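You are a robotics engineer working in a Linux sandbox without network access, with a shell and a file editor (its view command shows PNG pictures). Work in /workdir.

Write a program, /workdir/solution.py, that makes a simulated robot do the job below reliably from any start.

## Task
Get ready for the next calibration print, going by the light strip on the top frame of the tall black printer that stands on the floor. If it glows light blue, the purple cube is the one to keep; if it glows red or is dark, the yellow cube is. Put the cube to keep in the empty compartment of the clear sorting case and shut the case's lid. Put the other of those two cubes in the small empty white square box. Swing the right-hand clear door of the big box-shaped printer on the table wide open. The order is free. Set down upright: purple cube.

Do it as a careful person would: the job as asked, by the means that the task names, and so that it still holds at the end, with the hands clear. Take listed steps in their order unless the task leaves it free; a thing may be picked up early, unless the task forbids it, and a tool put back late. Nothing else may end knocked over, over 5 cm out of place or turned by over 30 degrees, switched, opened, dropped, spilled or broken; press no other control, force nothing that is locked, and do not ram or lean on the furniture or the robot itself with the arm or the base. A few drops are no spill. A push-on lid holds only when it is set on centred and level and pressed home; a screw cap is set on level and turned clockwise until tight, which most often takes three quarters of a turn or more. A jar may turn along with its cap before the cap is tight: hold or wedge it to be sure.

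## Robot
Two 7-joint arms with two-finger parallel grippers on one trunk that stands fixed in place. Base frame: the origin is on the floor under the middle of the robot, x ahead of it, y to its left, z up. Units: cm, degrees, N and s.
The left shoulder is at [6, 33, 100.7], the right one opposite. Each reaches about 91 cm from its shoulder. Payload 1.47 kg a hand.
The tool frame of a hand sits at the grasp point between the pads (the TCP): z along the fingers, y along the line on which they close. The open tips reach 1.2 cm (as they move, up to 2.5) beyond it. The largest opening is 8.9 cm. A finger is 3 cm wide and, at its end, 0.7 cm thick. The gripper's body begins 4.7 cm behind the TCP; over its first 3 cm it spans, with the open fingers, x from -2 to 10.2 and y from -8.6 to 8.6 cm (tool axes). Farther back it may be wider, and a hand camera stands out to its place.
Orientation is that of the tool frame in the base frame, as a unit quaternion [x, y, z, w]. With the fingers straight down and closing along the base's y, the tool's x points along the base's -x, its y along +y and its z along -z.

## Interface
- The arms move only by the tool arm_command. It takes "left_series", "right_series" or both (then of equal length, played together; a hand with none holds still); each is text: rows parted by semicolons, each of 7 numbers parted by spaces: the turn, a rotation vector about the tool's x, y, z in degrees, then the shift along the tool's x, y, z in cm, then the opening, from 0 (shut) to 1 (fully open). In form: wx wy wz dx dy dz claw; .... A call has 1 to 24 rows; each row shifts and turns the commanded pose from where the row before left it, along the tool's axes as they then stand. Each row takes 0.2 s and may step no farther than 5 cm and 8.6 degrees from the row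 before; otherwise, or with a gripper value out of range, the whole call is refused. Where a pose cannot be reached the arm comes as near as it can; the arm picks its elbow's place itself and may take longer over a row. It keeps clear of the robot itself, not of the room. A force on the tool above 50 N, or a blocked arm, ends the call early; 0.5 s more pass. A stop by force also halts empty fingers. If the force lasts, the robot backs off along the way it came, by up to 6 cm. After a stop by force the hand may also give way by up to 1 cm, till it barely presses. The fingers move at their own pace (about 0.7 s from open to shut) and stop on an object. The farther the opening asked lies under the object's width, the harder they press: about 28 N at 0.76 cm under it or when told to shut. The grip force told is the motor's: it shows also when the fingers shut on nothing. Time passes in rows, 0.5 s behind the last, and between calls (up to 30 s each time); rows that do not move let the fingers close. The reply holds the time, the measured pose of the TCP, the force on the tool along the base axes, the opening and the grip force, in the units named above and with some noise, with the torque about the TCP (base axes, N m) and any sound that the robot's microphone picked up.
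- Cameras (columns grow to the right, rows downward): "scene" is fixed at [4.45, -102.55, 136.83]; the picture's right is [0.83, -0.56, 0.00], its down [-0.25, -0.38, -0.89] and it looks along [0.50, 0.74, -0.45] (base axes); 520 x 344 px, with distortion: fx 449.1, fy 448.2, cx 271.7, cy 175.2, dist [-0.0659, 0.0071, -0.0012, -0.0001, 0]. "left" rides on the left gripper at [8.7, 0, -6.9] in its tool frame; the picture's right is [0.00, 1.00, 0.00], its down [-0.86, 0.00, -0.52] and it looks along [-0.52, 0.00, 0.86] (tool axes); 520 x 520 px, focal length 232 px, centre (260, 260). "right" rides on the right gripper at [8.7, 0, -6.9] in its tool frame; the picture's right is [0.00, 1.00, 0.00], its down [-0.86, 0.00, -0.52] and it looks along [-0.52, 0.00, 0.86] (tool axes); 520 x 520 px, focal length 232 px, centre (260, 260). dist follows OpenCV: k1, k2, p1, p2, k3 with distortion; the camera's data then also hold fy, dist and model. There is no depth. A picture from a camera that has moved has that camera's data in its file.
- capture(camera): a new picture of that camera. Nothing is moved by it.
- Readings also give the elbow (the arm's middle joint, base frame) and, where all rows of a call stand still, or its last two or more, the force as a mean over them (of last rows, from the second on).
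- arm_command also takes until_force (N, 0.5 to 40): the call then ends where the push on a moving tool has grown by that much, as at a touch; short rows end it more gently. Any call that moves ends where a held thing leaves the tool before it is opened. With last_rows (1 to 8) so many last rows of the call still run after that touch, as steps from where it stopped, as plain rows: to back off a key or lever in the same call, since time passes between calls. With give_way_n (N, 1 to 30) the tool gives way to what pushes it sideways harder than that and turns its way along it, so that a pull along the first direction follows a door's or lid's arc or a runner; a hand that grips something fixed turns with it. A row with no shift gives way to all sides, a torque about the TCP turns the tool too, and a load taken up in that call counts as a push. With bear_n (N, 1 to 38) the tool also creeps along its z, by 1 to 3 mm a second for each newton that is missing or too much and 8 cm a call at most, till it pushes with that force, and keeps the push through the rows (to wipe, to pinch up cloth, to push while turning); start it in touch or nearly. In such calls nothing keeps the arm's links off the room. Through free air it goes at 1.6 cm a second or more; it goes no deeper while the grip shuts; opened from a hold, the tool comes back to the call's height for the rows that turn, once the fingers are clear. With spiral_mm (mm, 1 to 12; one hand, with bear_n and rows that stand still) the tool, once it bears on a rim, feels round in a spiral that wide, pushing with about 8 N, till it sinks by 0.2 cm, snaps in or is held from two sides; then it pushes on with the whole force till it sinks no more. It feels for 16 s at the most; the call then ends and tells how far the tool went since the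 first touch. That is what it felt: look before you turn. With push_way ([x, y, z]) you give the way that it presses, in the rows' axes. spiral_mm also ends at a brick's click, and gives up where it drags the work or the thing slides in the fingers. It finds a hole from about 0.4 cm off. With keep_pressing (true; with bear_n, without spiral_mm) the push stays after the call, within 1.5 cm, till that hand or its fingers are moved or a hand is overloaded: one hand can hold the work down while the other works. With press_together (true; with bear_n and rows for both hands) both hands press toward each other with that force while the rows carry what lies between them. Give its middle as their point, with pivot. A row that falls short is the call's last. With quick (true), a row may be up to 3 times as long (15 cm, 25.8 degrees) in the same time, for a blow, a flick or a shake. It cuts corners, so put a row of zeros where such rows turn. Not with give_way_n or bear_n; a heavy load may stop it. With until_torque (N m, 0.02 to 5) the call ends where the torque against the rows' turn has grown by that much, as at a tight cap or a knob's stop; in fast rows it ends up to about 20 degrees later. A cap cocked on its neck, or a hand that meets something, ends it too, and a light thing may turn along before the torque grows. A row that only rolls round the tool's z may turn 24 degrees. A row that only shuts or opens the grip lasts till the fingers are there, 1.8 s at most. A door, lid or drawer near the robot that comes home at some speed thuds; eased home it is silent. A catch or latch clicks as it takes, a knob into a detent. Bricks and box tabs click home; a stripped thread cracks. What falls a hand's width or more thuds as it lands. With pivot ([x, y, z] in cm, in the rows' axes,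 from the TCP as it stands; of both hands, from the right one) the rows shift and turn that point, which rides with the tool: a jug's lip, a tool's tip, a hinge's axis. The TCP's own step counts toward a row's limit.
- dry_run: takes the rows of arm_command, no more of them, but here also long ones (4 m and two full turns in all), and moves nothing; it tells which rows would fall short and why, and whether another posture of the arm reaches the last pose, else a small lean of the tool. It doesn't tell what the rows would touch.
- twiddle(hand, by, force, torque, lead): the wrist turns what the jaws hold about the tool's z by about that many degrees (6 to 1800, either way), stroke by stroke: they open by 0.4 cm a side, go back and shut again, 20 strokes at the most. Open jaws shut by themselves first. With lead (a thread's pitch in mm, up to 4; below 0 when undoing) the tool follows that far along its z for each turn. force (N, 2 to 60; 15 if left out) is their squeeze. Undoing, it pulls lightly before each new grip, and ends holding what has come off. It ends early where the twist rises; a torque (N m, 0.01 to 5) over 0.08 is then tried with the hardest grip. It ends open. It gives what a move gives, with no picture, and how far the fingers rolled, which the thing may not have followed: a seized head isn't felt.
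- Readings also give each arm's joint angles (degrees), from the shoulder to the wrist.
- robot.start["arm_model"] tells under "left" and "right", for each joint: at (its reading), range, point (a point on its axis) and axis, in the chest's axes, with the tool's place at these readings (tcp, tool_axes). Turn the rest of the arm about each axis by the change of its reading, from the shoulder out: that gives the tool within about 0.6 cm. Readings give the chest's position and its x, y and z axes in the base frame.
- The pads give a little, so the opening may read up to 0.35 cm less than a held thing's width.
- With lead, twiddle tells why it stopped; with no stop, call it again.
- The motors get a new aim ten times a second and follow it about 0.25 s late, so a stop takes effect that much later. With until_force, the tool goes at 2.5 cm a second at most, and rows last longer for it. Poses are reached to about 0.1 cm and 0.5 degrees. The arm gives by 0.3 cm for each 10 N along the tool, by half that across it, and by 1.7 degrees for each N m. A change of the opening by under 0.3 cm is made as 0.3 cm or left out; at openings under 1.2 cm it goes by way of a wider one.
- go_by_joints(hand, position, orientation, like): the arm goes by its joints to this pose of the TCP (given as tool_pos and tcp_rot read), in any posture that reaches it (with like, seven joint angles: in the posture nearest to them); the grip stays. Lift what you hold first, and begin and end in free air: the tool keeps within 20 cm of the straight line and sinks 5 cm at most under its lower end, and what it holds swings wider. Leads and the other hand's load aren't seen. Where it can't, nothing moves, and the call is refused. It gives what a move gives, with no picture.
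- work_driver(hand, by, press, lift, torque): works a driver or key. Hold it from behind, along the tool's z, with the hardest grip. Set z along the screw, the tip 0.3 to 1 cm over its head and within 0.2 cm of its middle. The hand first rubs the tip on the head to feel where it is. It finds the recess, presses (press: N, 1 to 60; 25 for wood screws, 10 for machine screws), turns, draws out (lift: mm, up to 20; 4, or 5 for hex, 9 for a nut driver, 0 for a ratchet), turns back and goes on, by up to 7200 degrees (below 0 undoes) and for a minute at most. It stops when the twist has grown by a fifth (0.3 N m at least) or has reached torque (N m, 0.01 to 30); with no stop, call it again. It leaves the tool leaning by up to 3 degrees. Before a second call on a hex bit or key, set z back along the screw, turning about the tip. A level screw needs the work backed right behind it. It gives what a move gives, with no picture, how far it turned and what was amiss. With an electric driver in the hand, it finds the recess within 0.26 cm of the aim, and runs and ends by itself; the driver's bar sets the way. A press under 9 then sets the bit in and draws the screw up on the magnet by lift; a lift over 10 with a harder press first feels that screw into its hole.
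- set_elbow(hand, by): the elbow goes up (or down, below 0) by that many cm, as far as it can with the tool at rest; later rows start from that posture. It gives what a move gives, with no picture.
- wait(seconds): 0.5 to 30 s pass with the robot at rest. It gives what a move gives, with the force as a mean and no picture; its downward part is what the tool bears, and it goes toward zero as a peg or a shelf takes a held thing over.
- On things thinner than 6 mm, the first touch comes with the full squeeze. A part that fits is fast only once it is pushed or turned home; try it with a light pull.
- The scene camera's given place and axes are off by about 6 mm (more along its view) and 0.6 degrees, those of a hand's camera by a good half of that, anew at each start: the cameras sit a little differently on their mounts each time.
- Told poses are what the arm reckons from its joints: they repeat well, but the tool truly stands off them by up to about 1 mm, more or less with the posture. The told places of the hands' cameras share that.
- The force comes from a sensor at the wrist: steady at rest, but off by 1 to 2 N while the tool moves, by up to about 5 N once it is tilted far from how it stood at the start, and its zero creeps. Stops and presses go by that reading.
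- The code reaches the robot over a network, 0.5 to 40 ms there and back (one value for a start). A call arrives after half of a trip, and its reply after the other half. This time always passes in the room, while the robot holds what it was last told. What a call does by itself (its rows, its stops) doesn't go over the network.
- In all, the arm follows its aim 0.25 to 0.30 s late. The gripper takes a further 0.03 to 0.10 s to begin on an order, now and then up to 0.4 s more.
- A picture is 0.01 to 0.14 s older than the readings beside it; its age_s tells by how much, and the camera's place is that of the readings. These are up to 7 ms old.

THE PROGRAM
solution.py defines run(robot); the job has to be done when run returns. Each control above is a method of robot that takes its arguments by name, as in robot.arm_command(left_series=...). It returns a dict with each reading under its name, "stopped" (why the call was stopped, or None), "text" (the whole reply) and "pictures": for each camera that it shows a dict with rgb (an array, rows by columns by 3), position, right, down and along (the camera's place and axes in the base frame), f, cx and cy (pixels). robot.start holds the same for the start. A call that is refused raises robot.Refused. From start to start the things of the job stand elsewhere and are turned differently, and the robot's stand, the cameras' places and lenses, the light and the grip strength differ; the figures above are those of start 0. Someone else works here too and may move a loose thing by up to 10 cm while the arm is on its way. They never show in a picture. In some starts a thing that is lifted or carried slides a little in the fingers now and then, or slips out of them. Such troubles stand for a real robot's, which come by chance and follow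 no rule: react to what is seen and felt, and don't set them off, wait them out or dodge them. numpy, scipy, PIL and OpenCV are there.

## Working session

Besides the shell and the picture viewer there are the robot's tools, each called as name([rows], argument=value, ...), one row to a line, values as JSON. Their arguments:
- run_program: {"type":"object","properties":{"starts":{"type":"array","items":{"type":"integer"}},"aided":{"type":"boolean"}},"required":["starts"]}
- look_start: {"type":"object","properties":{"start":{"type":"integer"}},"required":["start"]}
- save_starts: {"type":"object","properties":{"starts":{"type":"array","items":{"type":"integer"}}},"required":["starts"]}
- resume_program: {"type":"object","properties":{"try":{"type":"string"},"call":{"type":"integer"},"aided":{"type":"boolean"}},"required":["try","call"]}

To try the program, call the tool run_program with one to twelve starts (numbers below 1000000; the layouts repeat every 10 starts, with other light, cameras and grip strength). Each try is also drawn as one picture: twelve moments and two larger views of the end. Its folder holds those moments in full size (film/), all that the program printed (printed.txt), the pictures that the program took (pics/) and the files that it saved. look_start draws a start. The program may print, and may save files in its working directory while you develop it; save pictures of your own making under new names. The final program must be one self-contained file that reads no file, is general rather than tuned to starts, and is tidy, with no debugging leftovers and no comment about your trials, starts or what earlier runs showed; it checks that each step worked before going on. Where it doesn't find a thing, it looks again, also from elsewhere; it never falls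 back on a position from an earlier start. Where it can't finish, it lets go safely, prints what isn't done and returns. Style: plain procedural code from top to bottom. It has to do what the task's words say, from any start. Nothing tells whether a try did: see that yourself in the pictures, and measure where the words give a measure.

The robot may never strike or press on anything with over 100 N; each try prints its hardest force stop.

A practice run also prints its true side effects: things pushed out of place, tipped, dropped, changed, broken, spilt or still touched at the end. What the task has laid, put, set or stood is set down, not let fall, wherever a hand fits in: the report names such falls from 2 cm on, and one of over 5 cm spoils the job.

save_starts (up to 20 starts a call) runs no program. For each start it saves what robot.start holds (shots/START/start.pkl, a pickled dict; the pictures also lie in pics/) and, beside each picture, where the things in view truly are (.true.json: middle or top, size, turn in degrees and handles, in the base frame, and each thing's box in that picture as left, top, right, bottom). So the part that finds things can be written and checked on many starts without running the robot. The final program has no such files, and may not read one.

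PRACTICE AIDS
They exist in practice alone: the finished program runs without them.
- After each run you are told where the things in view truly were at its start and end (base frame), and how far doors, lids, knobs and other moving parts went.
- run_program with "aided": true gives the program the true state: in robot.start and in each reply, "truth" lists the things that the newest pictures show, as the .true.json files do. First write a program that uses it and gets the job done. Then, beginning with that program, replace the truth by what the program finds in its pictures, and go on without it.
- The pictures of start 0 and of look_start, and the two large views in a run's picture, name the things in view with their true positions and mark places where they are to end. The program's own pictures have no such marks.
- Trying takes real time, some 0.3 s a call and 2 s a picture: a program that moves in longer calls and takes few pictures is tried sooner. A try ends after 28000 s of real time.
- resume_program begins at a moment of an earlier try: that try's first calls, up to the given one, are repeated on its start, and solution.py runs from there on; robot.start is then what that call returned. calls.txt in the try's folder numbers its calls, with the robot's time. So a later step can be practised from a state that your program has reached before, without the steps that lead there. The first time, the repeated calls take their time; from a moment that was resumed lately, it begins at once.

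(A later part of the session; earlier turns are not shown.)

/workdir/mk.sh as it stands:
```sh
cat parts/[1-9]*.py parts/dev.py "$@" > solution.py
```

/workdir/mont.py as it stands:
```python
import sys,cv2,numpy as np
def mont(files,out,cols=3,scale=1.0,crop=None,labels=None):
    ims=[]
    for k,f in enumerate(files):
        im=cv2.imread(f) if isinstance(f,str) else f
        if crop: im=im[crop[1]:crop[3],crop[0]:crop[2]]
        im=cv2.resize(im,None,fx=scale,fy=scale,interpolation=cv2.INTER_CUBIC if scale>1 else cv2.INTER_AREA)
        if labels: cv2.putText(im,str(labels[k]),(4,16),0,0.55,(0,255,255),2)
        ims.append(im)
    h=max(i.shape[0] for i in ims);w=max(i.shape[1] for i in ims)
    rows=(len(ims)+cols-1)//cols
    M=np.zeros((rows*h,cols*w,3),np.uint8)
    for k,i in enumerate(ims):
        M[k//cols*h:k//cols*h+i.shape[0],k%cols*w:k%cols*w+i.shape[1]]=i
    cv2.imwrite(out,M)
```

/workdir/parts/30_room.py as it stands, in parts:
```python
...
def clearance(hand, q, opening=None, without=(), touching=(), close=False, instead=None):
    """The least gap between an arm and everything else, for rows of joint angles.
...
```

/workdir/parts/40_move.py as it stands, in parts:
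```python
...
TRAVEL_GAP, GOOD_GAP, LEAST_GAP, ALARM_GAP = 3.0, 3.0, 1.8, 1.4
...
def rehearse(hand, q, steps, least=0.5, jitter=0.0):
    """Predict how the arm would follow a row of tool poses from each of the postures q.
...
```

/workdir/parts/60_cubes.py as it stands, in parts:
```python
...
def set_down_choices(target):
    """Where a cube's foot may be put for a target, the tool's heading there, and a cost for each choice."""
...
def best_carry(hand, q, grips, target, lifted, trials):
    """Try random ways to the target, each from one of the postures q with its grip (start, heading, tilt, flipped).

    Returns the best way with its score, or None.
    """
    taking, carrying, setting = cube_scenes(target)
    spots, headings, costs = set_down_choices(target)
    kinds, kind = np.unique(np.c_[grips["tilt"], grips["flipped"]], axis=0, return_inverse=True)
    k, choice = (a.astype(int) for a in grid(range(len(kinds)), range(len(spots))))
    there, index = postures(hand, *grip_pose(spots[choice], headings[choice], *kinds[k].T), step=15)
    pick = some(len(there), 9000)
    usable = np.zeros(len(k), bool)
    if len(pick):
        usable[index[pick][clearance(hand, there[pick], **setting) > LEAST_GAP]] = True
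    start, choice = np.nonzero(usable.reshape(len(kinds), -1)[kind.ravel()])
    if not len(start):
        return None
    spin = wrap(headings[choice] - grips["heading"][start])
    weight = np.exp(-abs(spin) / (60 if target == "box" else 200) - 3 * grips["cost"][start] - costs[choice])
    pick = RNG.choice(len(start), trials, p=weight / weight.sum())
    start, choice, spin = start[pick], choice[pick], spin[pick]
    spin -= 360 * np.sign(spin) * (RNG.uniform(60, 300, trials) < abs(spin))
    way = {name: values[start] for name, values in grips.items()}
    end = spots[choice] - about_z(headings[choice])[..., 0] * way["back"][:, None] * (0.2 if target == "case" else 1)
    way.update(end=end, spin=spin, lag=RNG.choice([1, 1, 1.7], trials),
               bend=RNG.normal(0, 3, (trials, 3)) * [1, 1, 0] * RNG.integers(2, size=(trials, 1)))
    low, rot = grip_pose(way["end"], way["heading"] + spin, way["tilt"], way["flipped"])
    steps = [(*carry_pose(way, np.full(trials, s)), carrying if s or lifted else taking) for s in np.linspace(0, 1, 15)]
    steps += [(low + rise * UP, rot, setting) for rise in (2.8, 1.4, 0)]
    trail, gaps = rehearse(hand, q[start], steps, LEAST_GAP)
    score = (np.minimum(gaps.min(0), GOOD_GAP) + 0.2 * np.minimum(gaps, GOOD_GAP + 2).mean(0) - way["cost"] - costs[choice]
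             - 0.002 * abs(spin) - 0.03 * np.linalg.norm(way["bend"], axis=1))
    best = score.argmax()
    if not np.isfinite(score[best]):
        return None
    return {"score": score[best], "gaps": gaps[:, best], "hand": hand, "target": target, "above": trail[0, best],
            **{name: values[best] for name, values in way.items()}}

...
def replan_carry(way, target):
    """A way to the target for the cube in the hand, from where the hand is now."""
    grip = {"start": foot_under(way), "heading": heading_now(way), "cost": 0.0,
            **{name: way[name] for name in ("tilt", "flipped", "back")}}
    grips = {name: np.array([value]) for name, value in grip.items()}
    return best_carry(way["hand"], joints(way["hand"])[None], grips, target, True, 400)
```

```bash
cd /workdir && ls runs | tail -3 && grep -v "^  t=" runs/014_start30/log.txt | cut -c1-330 | head -60; tail -12 runs/014_start30/log.txt | cut -c1-250
```

```text
013_start28
013_start29
014_start30
>> locate_room [] 5.78123254153654 2.1s
>> attempt [] None 2.7s
  picture 1 right ['look', 'read_strip']
>> strip_colour [] light blue 0.0s
>> attempt [] None 0.8s
  picture 2 right ['look', 'search']
   seen box [ 86.21 -32.2   64.  ] e0.14 | case [ 74.24 -51.16 155.81] e0.09 | green [ 72.03 -28.04   1.31] e0.05 | purple [ 63.39 -29.3   89.63] e0.10 | yellow [ 67.02 -32.46  -0.73] e0.06
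>> attempt [] None 3.6s
The light strip is light blue, so the purple cube is the one to keep.
>> plan_transfer ['box'] {'score': (1.78), 'hand': 'right', 'target': 'box', 'start': ([ 67.09, -32.85,  72.  ]), 'heading': (99.27), 'tilt': (20.0), 'flipped': (0.0), 'back': (0.4), 'skew': (10.0), 'cost': (0.99), 'end': ([ 85.82, -32.31,  72.3 ]), 'spin': (-84.27), 'lag': (1.0), 'gap': (2.24)} 1.6s
  picture 3 right ['take_cube', 'g']
>> track_case [] None 0.2s
   seen green [ 71.96 -28.06   2.91] e0.08 | purple [ 63.39 -29.3   89.63] e0.10 | yellow [ 66.99 -32.53  -3.35] e0.13
>> take_cube [] True 0.7s
>> replan_carry ['box'] None 0.2s
>> replan_carry ['table'] {'score': (4.88), 'hand': 'right', 'target': 'table', 'start': ([ 67.03, -32.96,  76.47]), 'heading': (-263.66), 'cost': (0.0), 'tilt': (20.0), 'flipped': (0.0), 'back': (0.4), 'end': ([ 56.25, -39.12,  72.  ]), 'spin': (-6.03), 'lag': (1.7), 'gap': (4.99)} 0.3s
>> carry_cube [] True 0.7s
  picture 4 right ['put_cube', 'attempt']
>> track_case [] None 0.2s
   seen green [ 71.94 -27.93   1.04] e0.09 | yellow [ 56.25 -38.5    0.39] e0.12
>> plan_transfer ['box'] {'score': (2.47), 'hand': 'right', 'target': 'box', 'start': ([ 56.25, -38.5 ,  72.  ]), 'heading': (0.39), 'tilt': (35.0), 'flipped': (0.0), 'back': (0.0), 'skew': (0.0), 'cost': (0.43), 'end': ([ 86.21, -32.2 ,  72.3 ]), 'spin': (14.61), 'lag': (1.0), 'gap': (2.18)} 1.6s
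  picture 5 right ['take_cube', 'g']
>> track_case [] None 0.2s
   seen green [ 72.02 -27.87  88.18] e0.13 | purple [ 63.19 -29.18   0.25] e0.21 | yellow [ 56.04 -38.4    0.56] e0.26
>> take_cube [] True 0.8s
>> replan_carry ['box'] {'score': (2.37), 'hand': 'right', 'target': 'box', 'start': ([ 56.02, -38.38,  76.51]), 'heading': (0.37), 'cost': (0.0), 'tilt': (35.0), 'flipped': (0.0), 'back': (0.0), 'end': ([ 86.21, -32.2 ,  72.3 ]), 'spin': (14.63), 'lag': (1.7), 'gap': (1.8)} 0.2s
  picture 6 right ['carry_cube', 'g']
>> track_case [] None 0.2s
   seen box [ 86.21 -32.2   64.  ] e0.14
   held [ 0.55 -0.06  2.45] tilt 0
>> carry_cube [] True 0.7s
  picture 7 right ['put_cube', 'attempt']
>> track_case [] None 0.1s
   seen box [ 86.12 -32.16  64.  ] e0.19 | yellow [ 86.96 -32.11  14.5 ] e0.47
>> attempt ['yellow', 'box'] None 7.1s
>> plan_transfer ['case'] {'score': (3.41), 'hand': 'right', 'target': 'case', 'start': ([ 63.19, -29.18,  72.  ]), 'heading': (90.25), 'tilt': (10.0), 'flipped': (0.0), 'back': (0.0), 'skew': (0.0), 'cost': (0.39), 'end': ([ 64.56, -49.53,  72.3 ]), 'spin': (-24.44), 'lag': (1.0), 'gap': (3.06)} 1.4s
  picture 8 right ['take_cube', 'g']
>> track_case [] None 0.1s
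   seen green [ 72.01 -28.02   1.42] e0.02 | purple [ 63.39 -29.3   -3.13] e0.10
>> take_cube [] True 0.7s
>> replan_carry ['case'] {'score': (3.82), 'hand': 'right', 'target': 'case', 'start': ([ 63.32, -29.38,  76.34]), 'heading': (86.99), 'cost': (0.0), 'tilt': (10.0), 'flipped': (0.0), 'back': (0.0), 'end': ([ 64.56, -49.53,  72.3 ]), 'spin': (-21.18), 'lag': (1.0), 'gap': (3.45)} 0.3s
  picture 9 right ['carry_cube', 'g']
>> track_case [] ((74.23822395126281), (-51.162572761205524), (156.31316393163127)) 0.2s
   seen case [ 74.24 -51.16 156.31] e0.09
   held [-0.03  0.02  2.21] tilt 0
>> carry_cube [] True 0.8s
  picture 10 right ['put_cube', 'attempt']
>> track_case [] ((74.14664845943676), (-51.12239902231034), (156.31316393163127)) 0.1s
   seen case [ 74.15 -51.12 156.31] e0.15 | green [ 71.84 -27.92   4.69] | purple [ 64.48 -49.68  66.17] e0.08
>> attempt ['purple', 'case'] None 3.5s
>> attempt ['yellow', 'box'] None 0.0s
>> attempt ['purple', 'case'] None 0.0s
>> plan_lid_push [] {'score': (1.95), 'gap': (3.21), 'hand': 'right', 'start': (120.0), 'side': (-7.0), 'swivel': (0.0), 'tilt': (25.0), 'flipped': (1.0)} 1.1s
  picture 11 right ['shut_lid', 'attempt']
>> track_case [] ((74.4213749349149), (-51.242920238995886), (156.31316393163127)) 0.1s
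>> press_lid [] 0.22561852914915903 0.0s
>> attempt [] None 1.6s
>> plan_pull [] {'score': (16.83), 'hand': 'right', 'end': (116.0), 'swivel': (20.0), 'tilt': (60.0), 'flipped': (0.0), 'rise': (-1.5)} 4.2s
  picture 12 right ['open_door', 'attempt']
>> door_as_thought [] True 0.1s
  t=234.4 arm r [ 27.49 -23.75 104.8 ] 25 -32 -38 141 30 99 56 F [-0.7, 1.0, 0.7] o 1.68 g 27.9 rows 4   
  t=235.8 arm r [ 28.48 -26.79 104.81] 30 -24 -45 133 26 106 48 F [-0.5, 1.1, 0.5] o 1.68 g 27.8 rows 4   
  t=237.1 arm r [ 29.94 -29.88 104.8 ] 34 -13 -51 123 23 114 37 F [-0.8, 0.7, 0.3] o 1.68 g 28.2 rows 4   
  t=238.5 arm r [ 31.2  -31.87 104.79] 35 -4 -55 117 22 120 27 F [-0.9, 0.9, 0.0] o 1.68 g 27.4 rows 4   
  t=239.4 arm r [ 31.23 -31.9  104.78] 35 -4 -54 117 22 119 28 F [0.2, 0.1, 0.1] o 5.0 g 0.1 rows 1   
  t=241.6 arm r [ 33.74 -34.3  106.76] 32 5 -57 106 24 127 21 F [0.3, 0.3, -0.1] o 5.0 g 0.1 rows 8 {'until_force': 8}  
>> pull_door [] None 0.3s
  picture 13 right ['open_door', 'attempt']
>> door_as_thought [] True 0.1s
  t=244.2 arm r [ 33.09 -38.3  109.5 ] 27 8 -58 99 21 134 15 F [0.2, 0.2, 0.2] o 5.0 g 0.0 rows 10 {'until_force': 12}  
>> attempt [] None 5.4s
The job is done.
```

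```bash
cd /workdir && python3 - <<'E'
import re
p='parts/60_cubes.py';s=open(p).read()
s=s.replace('''    spots, headings, costs = set_down_choices(target)
    kinds,''','''    spots, headings, costs = set_down_choices(target)
    least = (LEAST_GAP + ALARM_GAP) / 2 if lifted else LEAST_GAP
    kinds,''')
s=s.replace("clearance(hand, there[pick], **setting) > LEAST_GAP]]","clearance(hand, there[pick], **setting) > least]]")
s=s.replace("trail, gaps = rehearse(hand, q[start], steps, LEAST_GAP)","trail, gaps = rehearse(hand, q[start], steps, least)")
s=s.replace("grips, target, True, 400)","grips, target, True, 1000)")
open(p,'w').write(s)
E
sh mk.sh; python3 -c "import solution"
```

```text
(no output)
```

run_program(starts=[31,32,33,34,35], aided=true)

```text
start 31: the program ran to its end; ended at 218 s after 119 calls; force stops 0; side effects: none; picture: runs/015_start31/film.png
truly, at the start (base frame, cm): test cube middle [76.2, -31.6, 73.1], turned -34.0 degrees; sorting case compartment top [72.5, -50.8, 72.3], turned -114.0 degrees; sorting case lid middle [80.4, -51.6, 81.0], turned to 100.0 degrees (shut 0.0, open 170.0); test cube middle [67.7, -25.4, 73.0], turned 6.0 degrees; mould box middle [87.8, -25.6, 73.8], turned 157.0 degrees; cube printer right door middle [59.1, -1.0, 103.7], turned to 0.0 degrees (shut 0.0, open 120.0); delta printer plug middle [54.0, -66.6, 115.9], turned -150.0 degrees; hanging socket bar middle [55.5, -69.0, 124.5], turned -150.0 degrees; cube printer left door middle [59.1, 27.7, 103.7], turned to 0.0 degrees (shut 0.0, open 120.0)
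truly, at the end (base frame, cm): test cube middle [69.5, -48.4, 73.3], turned -21.0 degrees; sorting case compartment top [72.2, -50.3, 72.3], turned -112.0 degrees; sorting case lid middle [72.9, -47.9, 74.5], turned to 0.9 degrees (shut 0.0, open 170.0); test cube middle [87.5, -25.7, 73.4], turned -60.0 degrees; mould box middle [87.8, -25.6, 73.8], turned 157.0 degrees; cube printer right door middle [43.8, -23.1, 103.7], turned to 114.8 degrees (shut 0.0, open 120.0); cube printer left door middle [59.1, 27.7, 103.7], turned to 0.0 degrees (shut 0.0, open 120.0); delta printer plug middle [54.0, -66.6, 115.9], turned -150.0 degrees; hanging socket bar middle [55.5, -69.0, 124.5], turned -150.0 degrees
truly, parts that move: sorting case lid turns from 0 (shut) to 170 (open) degrees: 100 at the start, 0.5 to 100 on the way, 0.9 at the end; cube printer right door turns from 0 (shut) to 120 (open) degrees: 0 at the start, 0 to 114.8 on the way, 114.8 at the end; cube printer left door turns from 0 (shut) to 120 (open) degrees: 0 at the start, 0 to 0 on the way, 0 at the end; cube printer bed slides from -40 (shut) to 340 (open) mm: 0.1 at the start, 0.1 to 0.1 on the way, 0.1 at the end
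The light strip is light blue, so the purple cube is the one to keep.
The job is done.

start 32: the program ran to its end; ended at 237 s after 127 calls; force stops 0; side effects: none; picture: runs/015_start32/film.png
truly, at the start (base frame, cm): test cube middle [58.6, 52.7, 73.1], turned 7.0 degrees; sorting case compartment top [73.0, 43.7, 72.3], turned -69.0 degrees; sorting case lid middle [79.2, 48.7, 81.0], turned to 100.0 degrees (shut 0.0, open 170.0); test cube middle [53.6, 62.7, 73.0], turned -168.0 degrees; mould box middle [69.1, 72.3, 73.8], turned 166.0 degrees; cube printer right door middle [28.3, 69.4, 103.7], turned to 0.0 degrees (shut 0.0, open 120.0); delta printer plug middle [71.1, 19.5, 115.9], turned -105.0 degrees
truly, at the end (base frame, cm): test cube middle [70.0, 42.5, 73.3], turned -70.0 degrees; sorting case compartment top [73.0, 43.6, 72.3], turned -69.0 degrees; sorting case lid middle [71.9, 45.9, 74.5], turned to 0.9 degrees (shut 0.0, open 170.0); test cube middle [69.1, 72.9, 73.4], turned -180.0 degrees; mould box middle [69.1, 72.3, 73.8], turned 166.0 degrees; cube printer right door middle [24.3, 51.8, 103.7], turned to 69.0 degrees (shut 0.0, open 120.0); cube printer left door middle [8.0, 89.7, 103.7], turned to 0.0 degrees (shut 0.0, open 120.0); delta printer plug middle [71.1, 19.5, 115.9], turned -105.0 degrees; hanging socket bar middle [73.9, 18.8, 124.5], turned -105.0 degrees
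truly, parts that move: sorting case lid turns from 0 (shut) to 170 (open) degrees: 100 at the start, 0.6 to 100 on the way, 0.9 at the end; cube printer right door turns from 0 (shut) to 120 (open) degrees: 0 at the start, 0 to 69 on the way, 69 at the end; cube printer left door turns from 0 (shut) to 120 (open) degrees: 0 at the start, 0 to 0 on the way, 0 at the end; cube printer bed slides from -40 (shut) to 340 (open) mm: 0.1 at the start, 0.1 to 0.1 on the way, 0.1 at the end
The light strip is light blue, so the purple cube is the one to keep.
Not done: opening the door: go_by_joints was refused: it found no way there; nothing moved

start 33: the program ran to its end; ended at 255 s after 140 calls; force stops 0; side effects: none; picture: runs/015_start33/film.png
truly, at the start (base frame, cm): test cube middle [68.0, -37.9, 73.1], turned 52.0 degrees; sorting case compartment top [57.5, -55.8, 72.3], turned -114.0 degrees; sorting case lid middle [65.4, -56.6, 81.0], turned to 100.0 degrees (shut 0.0, open 170.0); test cube middle [68.9, -31.7, 73.0], turned -30.0 degrees; mould box middle [77.2, -37.2, 73.8], turned 20.0 degrees; cube printer right door middle [44.1, -6.0, 103.7], turned to 0.0 degrees (shut 0.0, open 120.0); delta printer plug middle [39.0, -71.6, 115.9], turned -150.0 degrees; hanging socket bar middle [40.5, -74.0, 124.5], turned -150.0 degrees; cube printer left door middle [44.1, 22.7, 103.7], turned to 0.0 degrees (shut 0.0, open 120.0)
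truly, at the end (base frame, cm): test cube middle [54.4, -54.4, 73.3], turned 65.0 degrees; sorting case compartment top [57.4, -55.7, 72.3], turned -114.0 degrees; sorting case lid middle [58.2, -53.4, 74.5], turned to 0.9 degrees (shut 0.0, open 170.0); test cube middle [77.2, -37.1, 73.4], turned -15.0 degrees; mould box middle [77.2, -37.2, 73.8], turned 20.0 degrees; cube printer right door middle [28.9, -28.3, 103.7], turned to 115.9 degrees (shut 0.0, open 120.0); cube printer left door middle [44.1, 22.7, 103.7], turned to 0.0 degrees (shut 0.0, open 120.0); delta printer plug middle [39.0, -71.6, 115.9], turned -150.0 degrees; hanging socket bar middle [40.5, -74.0, 124.5], turned -150.0 degrees
truly, parts that move: sorting case lid turns from 0 (shut) to 170 (open) degrees: 100 at the start, 0.6 to 100 on the way, 0.9 at the end; cube printer right door turns from 0 (shut) to 120 (open) degrees: 0 at the start, 0 to 115.9 on the way, 115.9 at the end; cube printer left door turns from 0 (shut) to 120 (open) degrees: 0 at the start, 0 to 0 on the way, 0 at the end; cube printer bed slides from -40 (shut) to 340 (open) mm: 0.1 at the start, 0.1 to 0.1 on the way, 0.1 at the end
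The light strip is light blue, so the purple cube is the one to keep.
The job is done.

start 34: the program ran to its end; ended at 246 s after 133 calls; force stops 0; side effects: none; picture: runs/015_start34/film.png
truly, at the start (base frame, cm): test cube middle [63.3, -27.1, 73.1], turned -122.0 degrees; sorting case compartment top [67.5, -45.8, 72.3], turned -114.0 degrees; sorting case lid middle [75.4, -46.6, 81.0], turned to 100.0 degrees (shut 0.0, open 170.0); test cube middle [68.2, -19.7, 73.0], turned -150.0 degrees; mould box middle [85.9, -23.0, 73.8], turned 87.0 degrees; cube printer right door middle [54.1, 4.1, 103.7], turned to 0.0 degrees (shut 0.0, open 120.0); delta printer plug middle [49.0, -61.6, 115.9], turned -150.0 degrees; hanging socket bar middle [50.5, -64.0, 124.5], turned -150.0 degrees; cube printer left door middle [54.1, 32.7, 103.7], turned to 0.0 degrees (shut 0.0, open 120.0)
truly, at the end (base frame, cm): test cube middle [64.4, -44.5, 73.3], turned -113.0 degrees; sorting case compartment top [67.5, -45.8, 72.3], turned -114.0 degrees; sorting case lid middle [68.2, -43.4, 74.5], turned to 0.9 degrees (shut 0.0, open 170.0); test cube middle [68.2, -19.7, 73.0], turned -150.0 degrees; mould box middle [85.9, -23.0, 73.8], turned 87.0 degrees; cube printer right door middle [38.8, -18.1, 103.7], turned to 115.0 degrees (shut 0.0, open 120.0); cube printer left door middle [54.1, 32.7, 103.7], turned to 0.0 degrees (shut 0.0, open 120.0); delta printer plug middle [49.0, -61.6, 115.9], turned -150.0 degrees; hanging socket bar middle [50.5, -64.0, 124.5], turned -150.0 degrees
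truly, parts that move: sorting case lid turns from 0 (shut) to 170 (open) degrees: 100 at the start, 0.6 to 100 on the way, 0.9 at the end; cube printer right door turns from 0 (shut) to 120 (open) degrees: 0 at the start, 0 to 115 on the way, 115 at the end; cube printer left door turns from 0 (shut) to 120 (open) degrees: 0 at the start, 0 to 0 on the way, 0 at the end; cube printer bed slides from -40 (shut) to 340 (open) mm: 0.1 at the start, 0.1 to 0.1 on the way, 0.1 at the end
The light strip is light blue, so the purple cube is the one to keep.
Not done: putting the yellow cube away: the yellow cube can't be reached

start 35: the program ran to its end; ended at 302 s after 165 calls; force stops 0; side effects: none; picture: runs/015_start35/film.png
truly, at the start (base frame, cm): test cube middle [79.2, -22.2, 73.1], turned -26.0 degrees; sorting case compartment top [72.5, -50.8, 72.3], turned -114.0 degrees; sorting case lid middle [80.4, -51.6, 81.0], turned to 100.0 degrees (shut 0.0, open 170.0); test cube middle [84.6, -23.8, 73.0], turned 124.0 degrees; mould box middle [91.9, -34.5, 73.8], turned -98.0 degrees; cube printer right door middle [59.1, -1.0, 103.7], turned to 0.0 degrees (shut 0.0, open 120.0); cube printer left door middle [59.1, 27.7, 103.7], turned to 0.0 degrees (shut 0.0, open 120.0)
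truly, at the end (base frame, cm): test cube middle [69.5, -49.5, 73.4], turned -25.0 degrees; sorting case compartment top [72.4, -50.8, 72.3], turned -114.0 degrees; sorting case lid middle [73.2, -48.4, 74.5], turned to 0.9 degrees (shut 0.0, open 170.0); test cube middle [92.4, -34.5, 73.4], turned 90.0 degrees; mould box middle [91.9, -34.5, 73.8], turned -98.0 degrees; cube printer right door middle [44.0, -23.5, 103.7], turned to 116.7 degrees (shut 0.0, open 120.0); cube printer left door middle [59.1, 27.7, 103.7], turned to 0.0 degrees (shut 0.0, open 120.0); delta printer plug middle [54.0, -66.6, 115.9], turned -150.0 degrees; hanging socket bar middle [55.5, -69.0, 124.5], turned -150.0 degrees
truly, parts that move: sorting case lid turns from 0 (shut) to 170 (open) degrees: 100 at the start, 0.6 to 100 on the way, 0.9 at the end; cube printer right door turns from 0 (shut) to 120 (open) degrees: 0 at the start, 0 to 116.7 on the way, 116.7 at the end; cube printer left door turns from 0 (shut) to 120 (open) degrees: 0 at the start, 0 to 0 on the way, 0 at the end; cube printer print head slides from 0 (shut) to 360 (open) mm: -0 at the start, -0 to -0 on the way, -0 at the end; cube printer bed slides from -40 (shut) to 340 (open) mm: 0.1 at the start, 0.1 to 0.1 on the way, 0.1 at the end
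The light strip is light blue, so the purple cube is the one to keep.
ERROR t=75 yellow 2.7
SEARCH t=132 ['case']
MOVED t=136 yellow [ 95.06 -34.27  72.08] [ 92.79 -34.32  90.72]
The job is done.
```

```bash
cd /workdir && grep -v "^  t=" runs/015_start34/log.txt | cut -c1-300 | head -16; echo ------; grep -n "plan_pull" runs/015_start32/log.txt | cut -c1-250; tail -22 runs/015_start32/log.txt | cut -c1-200
```

```text
>> locate_room [] 6.446189824223422 2.4s
>> attempt [] None 2.9s
  picture 1 right ['look', 'read_strip']
>> strip_colour [] light blue 0.0s
>> attempt [] None 0.7s
  picture 2 left ['look', 'search']
   seen box [ 85.69 -23.04  87.  ] e0.21 | case [ 74.17 -45.93 155.96] e0.22 | green [ 71.91 -22.89  89.1 ] e0.14 | purple [ 63.19 -27.   -31.38] e0.15 | yellow [ 68.11 -19.56  25.41] e0.16
>> attempt [] None 3.3s
The light strip is light blue, so the purple cube is the one to keep.
>> plan_transfer ['box'] None 1.5s
>> plan_transfer ['table'] None 1.2s
>> attempt ['yellow', 'box'] the yellow cube can't be reached 2.8s
>> plan_transfer ['case'] None 1.6s
>> plan_transfer ['table'] {'score': (3.8), 'hand': 'left', 'target': 'table', 'start': ([ 63.19, -27.  ,  72.  ]), 'heading': (-21.38), 'tilt': (40.0), 'flipped': (1.0), 'back': (0.0), 'skew': (10.0), 'cost': (1.24), 'end': ([ 55.6, -27.9,  72. ]), 'spin': (21.34), 'lag': (1.0), 'gap': (3.11)} 3.4s
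  picture 3 left ['take_cube', 'g']
>> track_case [] ((74.35443500092943), (-46.007520544535836), (155.9588445705017)) 0.2s
------
114:>> plan_pull [] {'score': (10.2), 'hand': 'left', 'end': (69.6), 'swivel': (10.0), 'tilt': (50.0), 'flipped': (0.0), 'rise': (1.5)} 2.1s
151:>> plan_pull [] {'score': (7.62), 'hand': 'right', 'end': (116.0), 'swivel': (-20.0), 'tilt': (80.0), 'flipped': (1.0), 'rise': (0.0)} 3.6s
  picture 11 left ['open_door', 'attempt']
>> door_as_thought [] True 0.1s
>> plan_pull [] {'score': (7.62), 'hand': 'right', 'end': (116.0), 'swivel': (-20.0), 'tilt': (80.0), 'flipped': (1.0), 'rise': (0.0)} 3.6s
  t=210.3 go_ l [ 21.5   37.89 111.43] -63 -50 57 127 164 -83 104 F [0.1, 0.0, 0.2] o 5.05 g 0.1 err 0.9 gap 4.6  
  t=211.6 go_ l [ 26.49  44.   122.57] -58 -50 48 122 145 -68 112 F [0.1, -0.5, 0.1] o 5.05 g 0.0 err 0.7 gap 4.4  
  t=213.5 go_ l [ 29.82  46.22 136.09] -53 -50 40 118 126 -52 120 F [0.2, -0.2, -0.3] o 5.05 g 0.1 err 1.1 gap 3.7  
  t=214.9 go_ l [ 27.41  56.62 151.02] -57 -46 22 112 103 -25 116 F [-0.2, -0.1, -0.3] o 5.05 g 0.0 err 1.0 gap 4.6  
  t=216.2 go_ l [ 20.73  65.1  158.27] -63 -41 4 107 80 3 113 F [-0.5, 0.2, 0.2] o 5.05 g 0.1 err 1.2 gap 4.9  
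  t=217.5 go_ l [ 11.12  72.72 155.03] -65 -36 -14 102 55 30 111 F [0.0, 0.1, -0.8] o 5.05 g 0.1 err 0.2 gap 5.6  
  t=218.7 go_ l [  7.29  77.21 140.81] -77 -35 -14 112 40 40 107 F [-0.3, 0.5, -0.7] o 5.05 g 0.1 err 0.9 gap 3.9  
  t=220.5 go_ l [  0.19  76.86 125.42] -89 -34 -14 121 26 51 102 F [0.3, 0.2, -0.4] o 5.05 g 0.0 err 1.4 gap 5.0  
  t=221.6 go_ l [ -7.46  70.12 110.86] -103 -32 -12 130 13 62 97 F [0.3, 0.3, 0.1] o 5.05 g 0.0 err 1.0 gap 3.3  
  t=222.6 go_ l [ -5.75  65.26 103.31] -108 -35 -1 140 0 64 96 F [0.1, 0.3, -0.6] o 5.05 g 0.1 err 1.7 gap 2.8  
  t=223.8 arm r [ 38.23 -21.28 103.35] 21 -35 -1 140 0 64 -119 F [0.0, 0.3, 0.2] o 5.0 g 0.0 rows 1   
  t=225.1 go_ r [ 38.82  -4.63 106.72] 31 -23 0 130 25 56 -122 F [-0.2, -0.1, 0.2] o 5.0 g 0.2 err 0.7 gap 5.6  
  t=226.4 go_ r [ 37.19  10.07 110.89] 42 -11 0 121 52 47 -127 F [-0.2, -0.1, -0.4] o 5.0 g 0.1 err 0.7 gap 6.6  
  t=227.8 go_ r [ 34.29  22.24 113.33] 48 0 5 111 78 40 -130 F [-0.1, -0.2, -0.3] o 5.0 g 0.0 err 3.3 gap 6.6  
  t=229.1 go_ r [ 29.73  32.03 112.13] 60 12 4 102 104 31 -135 F [-0.4, 0.1, 0.1] o 5.0 g 0.0 err 1.7 gap 2.6  
  t=233.0 arm l [ -5.93  71.67 108.21] -106 -22 0 123 0 69 99 F [0.0, 0.3, 0.1] o 5.05 g 0.1 rows 16 {'until_force': 12}  
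  t=237.0 arm r [ 37.44  30.92 114.16] 54 16 1 95 95 39 -127 F [-0.4, -0.1, -0.2] o 5.0 g 0.0 rows 17 {'until_force': 12}  
>> attempt [] go_by_joints was refused: it found no way there; nothing moved 8.5s
Not done: opening the door: go_by_joints was refused: it found no way there; nothing moved
```

```bash
cd /workdir && grep -v "^  t=" runs/015_start35/log.txt | cut -c1-300 | sed -n 6,50p; cat fake.py t6.py
```

```text
  picture 2 right ['look', 'search']
   seen box [ 92.01 -34.66  82.  ] e0.19 | case [ 79.37 -51.21 155.49] e0.13 | green [ 77.18 -27.98  92.23] e0.18 | purple [ 79.46 -22.1  -33.69] e0.28 | yellow [ 84.81 -23.81 120.02] e0.21
>> attempt [] None 3.3s
The light strip is light blue, so the purple cube is the one to keep.
>> plan_transfer ['box'] {'score': (0.42), 'hand': 'right', 'target': 'box', 'start': ([ 84.5 , -24.07,  72.  ]), 'heading': (400.02), 'tilt': (40.0), 'flipped': (0.0), 'back': (0.4), 'skew': (10.0), 'cost': (2.22), 'end': ([ 91.61, -34.66,  72.3 ]), 'spin': (-40.02), 'lag': (1.7), 'gap': (2.06)} 0.
  picture 3 right ['take_cube', 'g']
>> track_case [] None 0.1s
   seen box [ 91.92 -34.54  82.  ] e0.05 | green [ 77.18 -27.98  92.23] e0.18 | purple [ 79.27 -22.    62.09] e0.21 | yellow [ 84.66 -23.68  31.73] e0.13
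>> take_cube [] True 0.8s
>> replan_carry ['box'] {'score': (2.64), 'hand': 'right', 'target': 'box', 'start': ([ 84.28, -24.03,  76.42]), 'heading': (41.35), 'cost': (0.0), 'tilt': (40.0), 'flipped': (0.0), 'back': (0.4), 'end': ([ 91.52, -34.54,  72.3 ]), 'spin': (-41.35), 'lag': (1.7), 'gap': (2.06)} 0.6s
  picture 4 right ['carry_cube', 'g']
>> track_case [] None 0.1s
   seen box [ 92.25 -34.39  81.  ] e0.37
   held [ 0.66 -0.09  2.56] tilt 0
>> carry_cube [] True 1.0s
  picture 5 right ['put_cube', 'attempt']
>> track_case [] None 0.1s
ERROR t=75 yellow 2.7
   seen box [ 91.94 -34.45  82.  ] e0.06 | yellow [ 95.06 -34.27  72.08] e2.67
>> attempt ['yellow', 'box'] None 2.9s
>> plan_transfer ['case'] {'score': (1.2), 'hand': 'right', 'target': 'case', 'start': ([ 79.02, -22.77,  72.  ]), 'heading': (72.09), 'tilt': (25.0), 'flipped': (0.0), 'back': (0.8), 'skew': (10.0), 'cost': (1.49), 'end': ([ 69.63, -49.67,  72.3 ]), 'spin': (-6.6), 'lag': (1.7), 'gap': (1.83)} 1.1s
  picture 6 right ['take_cube', 'g']
>> track_case [] None 0.1s
   seen green [ 76.98 -27.93  -0.59] e0.07 | purple [ 79.22 -22.05  62.85] e0.15
>> take_cube [] True 1.0s
>> replan_carry ['case'] {'score': (2.9), 'hand': 'right', 'target': 'case', 'start': ([ 78.98, -22.8 ,  76.5 ]), 'heading': (72.93), 'cost': (0.0), 'tilt': (25.0), 'flipped': (0.0), 'back': (0.8), 'end': ([ 69.63, -49.67,  72.3 ]), 'spin': (-7.44), 'lag': (1.7), 'gap': (2.03)} 0.5s
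  picture 7 right ['carry_cube', 'g']
>> track_case [] None 0.2s
   seen box [ 91.51 -34.7   83.  ] e0.44
   held [-0.27  0.04  2.74] tilt 0
>> replan_carry ['table'] {'score': (5.06), 'hand': 'right', 'target': 'table', 'start': ([ 69.65, -49.65,  76.47]), 'heading': (65.6), 'cost': (0.0), 'tilt': (25.0), 'flipped': (0.0), 'back': (0.8), 'end': ([ 61.05, -34.2 ,  72.  ]), 'spin': (24.39), 'lag': (1.7), 'gap': (4.46)} 0.6s
>> carry_cube [] False 1.6s
  picture 8 right ['put_cube', 'attempt']
>> track_case [] None 0.1s
   seen green [ 76.97 -28.14  90.37] e0.14 | purple [ 61.12 -33.49  88.93] e0.02
SEARCH t=132 ['case']
  picture 9 right ['look', 'search']
MOVED t=136 yellow [ 95.06 -34.27  72.08] [ 92.79 -34.32  90.72]
   seen box [ 91.93 -34.55  83.  ] e0.06 | case [ 79.18 -50.96 155.99] e0.18 | purple [ 61.15 -33.37  87.7 ] e0.13 | yellow [ 92.79 -34.32  90.72] e0.43
>> plan_transfer ['case'] {'score': (3.73), 'hand': 'right', 'target': 'case', 'start': ([ 61.15, -33.37,  72.  ]), 'heading': (267.7), 'tilt': (0.0), 'flipped': (1.0), 'back': (0.0), 'skew': (0.0), 'cost': (0.17), 'end': ([ 69.49, -49.36,  72.3 ]), 'spin': (-21.72), 'lag': (1.0), 'gap': (3.8)} 1.4s
  picture 10 right ['take_cube', 'g']
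>> track_case [] None 0.1s
   seen green [ 77.15 -28.04  -0.61] e0.16 | purple [ 61.16 -33.51  -1.88] e0.06
>> take_cube [] True 0.7s
>> replan_carry ['case'] {'score': (3.9), 'hand': 'right', 'target': 'case', 'start': ([ 61.15, -33.61,  76.42]), 'heading': (-91.78), 'cost': (0.0), 'tilt': (0.0), 'flipped': (1.0), 'back': (0.0), 'end': ([ 69.49, -49.36,  72.3 ]), 'spin': (-22.23), 'lag': (1.0), 'gap': (3.8)} 0.5s
"""kinematic stand-in for the robot, for trying planners offline"""
import pickle,json,glob,numpy as np
from scipy.spatial.transform import Rotation
def load(src):
    G={'__name__':'sol'};exec(compile(src,'sol','exec'),G);return G
class Fake:
    class Refused(Exception):pass
    def __init__(s,G,i):
        s.G=G;s.start=pickle.load(open(f'/workdir/shots/{i}/start.pkl','rb'))
        T=[]
        for f in glob.glob(f'/workdir/shots/{i}/pics/*scene.true.json'):T+=json.load(open(f))['things']
        s.start['truth']=T;s.S=dict(s.start);s.S['text']='';G['NOW'].update(s.start)
    def put(s,h,q):
        p,R=s.G['tool_pose'](h,q)
        s.S.update({h+'_joint angles':list(q),h+'_tool_pos':list(map(float,p[0].round(2))),h+'_tcp_rot':Rotation.from_matrix(R[0]).as_quat().tolist(),'stopped':None,'time':s.S['time']+1})
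        return dict(s.S)
    def go_by_joints(s,hand,position,orientation,like): return s.put(hand,np.array(like))
    def arm_command(s,**a):
        h='left' if 'left_series' in a else 'right';q=np.array(s.S[h+'_joint angles'])
        p,R=s.G['tool_pose'](h,q);p,R=p[0],R[0]
        for row in a[h+'_series'].split(';'):
            v=np.array(row.split(),float);p=p+R@v[3:6];R=R@Rotation.from_rotvec(v[:3],degrees=True).as_matrix()
            q,m=s.G['follow'](h,q,p[None],R[None]);q=q[0]
        s.S[h+'_opening']=v[6]*8.9
        return s.put(h,q)
    def capture(s,camera): return {'pictures':{camera:s.start['pictures'][camera]}}
    def wait(s,**a): return dict(s.S)
if __name__=='__main__':
    import sys
    for i in sys.argv[1:]:
        G=load(open('/workdir/solution.py').read());G['run'](Fake(G,int(i)))
from vl import *
G=fresh();globals().update({k:G[k] for k in G if not k.startswith('__')})
for run in sys.argv[1:]:
    f=[f for f in shots(run) if shot(G,f)['who']=='survey'][0];v=shot(G,f);T=things(G,v);i=int(f.split('start')[1].split('/')[0])
    WORLD.update({k:tuple(t[:3]) for k,t in T.items()});WORLD['compartment']=2.48;WORLD['room']=tl.STAND[i%10];out=[]
    for cube,t in (('yellow','box'),('purple','case'),('purple','box'),('yellow','case')):
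      WORLD['moving']=cube
      for t in (t,'table'):
        t0=time.time();w=plan_transfer(t)
        out.append('%s>%s %s'%(cube[0],t,w and '%s %.1f t%d g%.1f'%(w['hand'][0],w['score'],w['tilt'],w['gaps'].min())))
        if w: break
    p=plan_lid_push();print(i%10,' | '.join(out),'| lid',p and (p['hand'],round(float(p['gap']),1)),'%.1fs'%(time.time()-t0),flush=True)
```

```bash
cd /workdir && tail -6 runs/015_start32/calls.txt | cut -c1-400; cat vl.py tl.py; ls runs/015_start32
```

```text
121 225.1 s go_by_joints
122 226.4 s go_by_joints
123 227.8 s go_by_joints
124 229.1 s go_by_joints
125 233.0 s arm_command
126 237.0 s arm_command
import fake,glob,time,sys,json,pickle,os,numpy as np,cv2
from mont import mont
import tl
np.set_printoptions(precision=2,suppress=True,linewidth=170)
def fresh(dev=True):
    return fake.load(''.join(open(f).read() for f in sorted(glob.glob('/workdir/parts/[1-9]*.py'))))
def start_views(G,i):
    s=tl.st(i);G['NOW'].update(s);G['MOUNTS'].clear();G['WORLD'].clear()
    return {c:G['as_view'](p,c) for c,p in s['pictures'].items()}
def start_truth(i,c): return json.load(open(glob.glob(f'/workdir/shots/{i}/pics/*{c}.true.json')[0]))['things']
def show(v,g=0.6,s=1,box=None,polys=(),pts=()):
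    im=(255*(v['rgb'][:,:,::-1]/255.)**g).astype(np.uint8);x0=y0=0
    if box: x0,y0,x1,y1=map(int,box);x0=max(x0,0);y0=max(y0,0);im=im[y0:y1,x0:x1]
    im=cv2.resize(np.ascontiguousarray(im),None,fx=s,fy=s,interpolation=cv2.INTER_CUBIC)
    T=lambda p:np.int32(np.clip(((np.asarray(p)-(x0,y0)+.5)*s-.5),-2e4,2e4)*16)
    for p in polys:
        if np.abs(p).max()<3000: cv2.polylines(im,[T(p)],False,(0,0,255),1,cv2.LINE_AA,4)
    for p in pts: cv2.circle(im,tuple(T(p)),40,(255,0,255),1,cv2.LINE_AA,4)
    return im
_CAL={}
def shot(G,path,world=True):
    """a saved picture as a view; the camera is calibrated on that run's open-handed pictures up to the survey"""
    run=os.path.dirname(path)
    if run not in _CAL:
        G['MOUNTS'].clear()
        for f in sorted(glob.glob(run+'/shot*.pkl'))[:5]:
            d=pickle.load(open(f,'rb'));G['NOW'].update(d['now']);G['as_view'](d['shot'],d['camera'])
        _CAL[run]={k:m['error'] for k,m in G['MOUNTS'].items()}
    d=pickle.load(open(path,'rb'));G['NOW'].update(d['now']);G['WORLD'].clear()
    if world: G['WORLD'].update(d['world'])
    G['MOUNTS'].clear();G['MOUNTS'].update({k:{'error':o,'gradients':[0]*9} for k,o in {**_CAL[run],**d.get('errors',{})}.items()})
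    v=G['as_view'](d['shot'],d['camera'])
    v['truth']=d['truth'];v['who']=d['who'][0] if d['who'][0]!='look' else d['who'][1];v['path']=path
    return v
def things(G,v,green=None):
    """truth in a saved view by my names; cubes told apart by size and colour"""
    out={}
    for t in v['truth'] or []:
        n=t['name']
        if n=='test cube':
            if t['size'][2]>2.05: n='purple'
            else:
                i=int(v['path'].split('start')[1].split('/')[0]);R,T=tl.room_T(i);X=(np.array(t['centre'])-T)@R;g=GREEN[i%10]
                n='green' if np.hypot(X[0]-g[0],X[1]-g[1])<1.3 else 'yellow'
            out[n]=np.array([*t['centre'][:2],t['yaw'],t['centre'][2]])
        if n=='mould box': out['box']=np.array([*t['centre'][:2],t['yaw'],0])
        if n=='sorting case lid': out['case']=np.array([*t['pivot'][:2],np.degrees(np.arctan2(t['axis'][1],t['axis'][0]))+90,0])
    return out
GREEN={}
def _greens():
    if os.path.exists('/workdir/greens.pkl'): GREEN.update(pickle.load(open('/workdir/greens.pkl','rb')));return
    for f in sorted(glob.glob('/workdir/runs/01[23]*/shot0[2345].pkl')):
        i=int(f.split('start')[1].split('/')[0]);d=pickle.load(open(f,'rb'));R,T=tl.room_T(i)
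        c=[t for t in d['truth'] or [] if t['name']=='test cube']
        if len(c)==3 and i%10 not in GREEN: GREEN[i%10]=((np.array(c[2]['centre'])-T)@R)[:2]
    pickle.dump(GREEN,open('/workdir/greens.pkl','wb'))
_greens()
def shots(*pats): return [f for p in pats for f in sorted(glob.glob(f'/workdir/runs/{p}/shot*.pkl'))]
import pickle,json,numpy as np,cv2,glob,os
from scipy.spatial.transform import Rotation as Rot
from mont import mont
# room frame := base frame of layout 0 ; base = Rz(yaw) room + t
def Rz(d):
    a=np.radians(d);c,s=np.cos(a),np.sin(a);return np.array([[c,-s,0],[s,c,0],[0,0,1.]])
STAND={0:(0,0,0),1:(5,0,0),3:(-10,-5,0),4:(0,5,0),5:(5,0,0),6:(0,5,0),7:(0,5,0),8:(0,5,0),9:(0,0,0)}
_t=-Rz(45)@np.array([-15,-30,0]);STAND[2]=(_t[0],_t[1],45)
def room_T(start):
    x,y,a=STAND[start%10];return Rz(a),np.array([x,y,0.])
def to_room(pic,start):
    R,t=room_T(start);p=dict(pic)
    p['position']=R.T@(np.array(pic['position'])-t)
    for k in('right','down','along'):p[k]=R.T@np.array(pic[k])
    return p
def st(i): return pickle.load(open(f'/workdir/shots/{i}/start.pkl','rb'))
def sp(i,c): return to_room(st(i)['pictures'][c],i)
def loadpic(path,start=None):
    p=json.load(open(path[:-4]+'.json'))
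    for k in('position','right','down','along'):p[k]=np.array(p[k],float)
    p['rgb']=cv2.imread(path)[:,:,::-1].copy()
    return p if start is None else to_room(p,start)
def proj(p,P):
    P=np.atleast_2d(np.asarray(P,float))-p['position']
    z=P@p['along'];x=P@p['right']/z;y=P@p['down']/z
    if 'dist' in p:
        k1,k2,p1,p2,k3=p['dist'];r=x*x+y*y;g=1+k1*r+k2*r*r+k3*r**3
        x,y=x*g+2*p1*x*y+p2*(r+2*x*x),y*g+p1*(r+2*y*y)+2*p2*x*y
    uv=np.stack([p['cx']+p['f']*x,p['cy']+p.get('fy',p['f'])*y],1)
    uv[z<0.5]=np.nan
    return uv
def ray(p,u,v):
    x=(u-p['cx'])/p['f'];y=(v-p['cy'])/p.get('fy',p['f'])
    if 'dist' in p:
        x,y=cv2.undistortPoints(np.array([[[x,y]]],float),np.eye(3),np.array(p['dist']))[0,0]
    d=p['along']+x*p['right']+y*p['down'];return d/np.linalg.norm(d)
def onz(p,u,v,z):
    d=ray(p,u,v);return p['position']+d*(z-p['position'][2])/d[2]
def onx(p,u,v,x):
    d=ray(p,u,v);return p['position']+d*(x-p['position'][0])/d[0]
def ony(p,u,v,y):
    d=ray(p,u,v);return p['position']+d*(y-p['position'][1])/d[1]
def tri(obs):
    A=np.zeros((3,3));b=np.zeros(3)
    for p,u,v in obs:
        d=ray(p,u,v);M=np.eye(3)-np.outer(d,d);A+=M;b+=M@p['position']
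    X=np.linalg.solve(A,b)
    return X.round(2),[round(float(np.linalg.norm(proj(p,X)[0]-(u,v))),1) for p,u,v in obs]
def zoom(p,box=None,s=3,grid=20,lines=(),pts=()):
    im=p['rgb'][:,:,::-1]
    if box is None: box=(0,0,im.shape[1],im.shape[0])
    x0,y0,x1,y1=box
    im=cv2.resize(np.ascontiguousarray(im[y0:y1,x0:x1]),None,fx=s,fy=s,interpolation=cv2.INTER_CUBIC)
    if grid:
        for x in range(-(-x0//grid)*grid,x1,grid):
            X=int((x-x0)*s);cv2.line(im,(X,0),(X,8),(0,255,255),1);cv2.putText(im,str(x),(X-10,20),0,0.36,(0,255,255),1)
            for y in range(-(-y0//grid)*grid,y1,grid): cv2.circle(im,(X,int((y-y0)*s)),1,(0,255,255),-1)
        for y in range(-(-y0//grid)*grid,y1,grid):
            Y=int((y-y0)*s);cv2.line(im,(0,Y),(8,Y),(0,255,255),1);cv2.putText(im,str(y),(10,Y+4),0,0.36,(0,255,255),1)
    for L in lines:
        a,b=np.array(L[0],float),np.array(L[1],float);col=L[2] if len(L)>2 else (0,0,255)
        uv=(proj(p,a+np.linspace(0,1,25)[:,None]*(b-a))-(x0,y0))*s
        for q,r in zip(uv,uv[1:]):
            if np.all(np.abs([q,r])<5000): cv2.line(im,tuple(np.int32(q*16)),tuple(np.int32(r*16)),col,1,cv2.LINE_AA,4)
    for P in pts:
        q=(proj(p,P)[0]-(x0,y0))*s
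        if np.all(np.abs(q)<5000): cv2.drawMarker(im,tuple(np.int32(q)),(255,0,255),cv2.MARKER_CROSS,10,1)
    return im
def boxlines(c,h,yaw=0,col=(0,0,255)):
    R=Rz(yaw);V=[np.array(c)+R@(np.array(h)*s) for s in [(a,b,d) for a in(-1,1) for b in(-1,1) for d in(-1,1)]]
    return [(V[i],V[j],col) for i in range(8) for j in range(i+1,8) if bin(i^j).count('1')==1]
def gam(p,g=0.6):
    q=dict(p);q['rgb']=(255*(p['rgb']/255.)**g).astype(np.uint8);return q
def rect(p,o,e1,e2,r1,r2,s=14,grid=5):
    a=np.arange(r1[0],r1[1],1/s);b=np.arange(r2[1],r2[0],-1/s)
    A,B=np.meshgrid(a,b);P=np.array(o)+A[...,None]*np.array(e1)+B[...,None]*np.array(e2)
    uv=np.nan_to_num(proj(p,P.reshape(-1,3)),nan=-9).reshape(*A.shape,2).astype(np.float32)-0.5
    im=cv2.remap(np.ascontiguousarray(p['rgb'][:,:,::-1]),uv[...,0],uv[...,1],cv2.INTER_CUBIC)
    if grid:
        for x in np.arange(np.ceil(r1[0]/grid)*grid,r1[1],grid):
            X=int((x-r1[0])*s);cv2.putText(im,'%g'%x,(X-8,12),0,0.42,(0,255,255),1)
            for y in np.arange(np.ceil(r2[0]/grid)*grid,r2[1],grid): cv2.drawMarker(im,(X,int((r2[1]-y)*s)),(0,0,255),cv2.MARKER_CROSS,5,1)
        for y in np.arange(np.ceil(r2[0]/grid)*grid,r2[1],grid): cv2.putText(im,'%g'%y,(2,int((r2[1]-y)*s)+4),0,0.42,(0,255,255),1)
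    return im
calls.txt
film
film.png
log.txt
pics
printed.txt
shot01.pkl
shot02.pkl
shot03.pkl
shot04.pkl
shot05.pkl
shot06.pkl
shot07.pkl
shot08.pkl
shot09.pkl
shot10.pkl
shot11.pkl
solution.py
```

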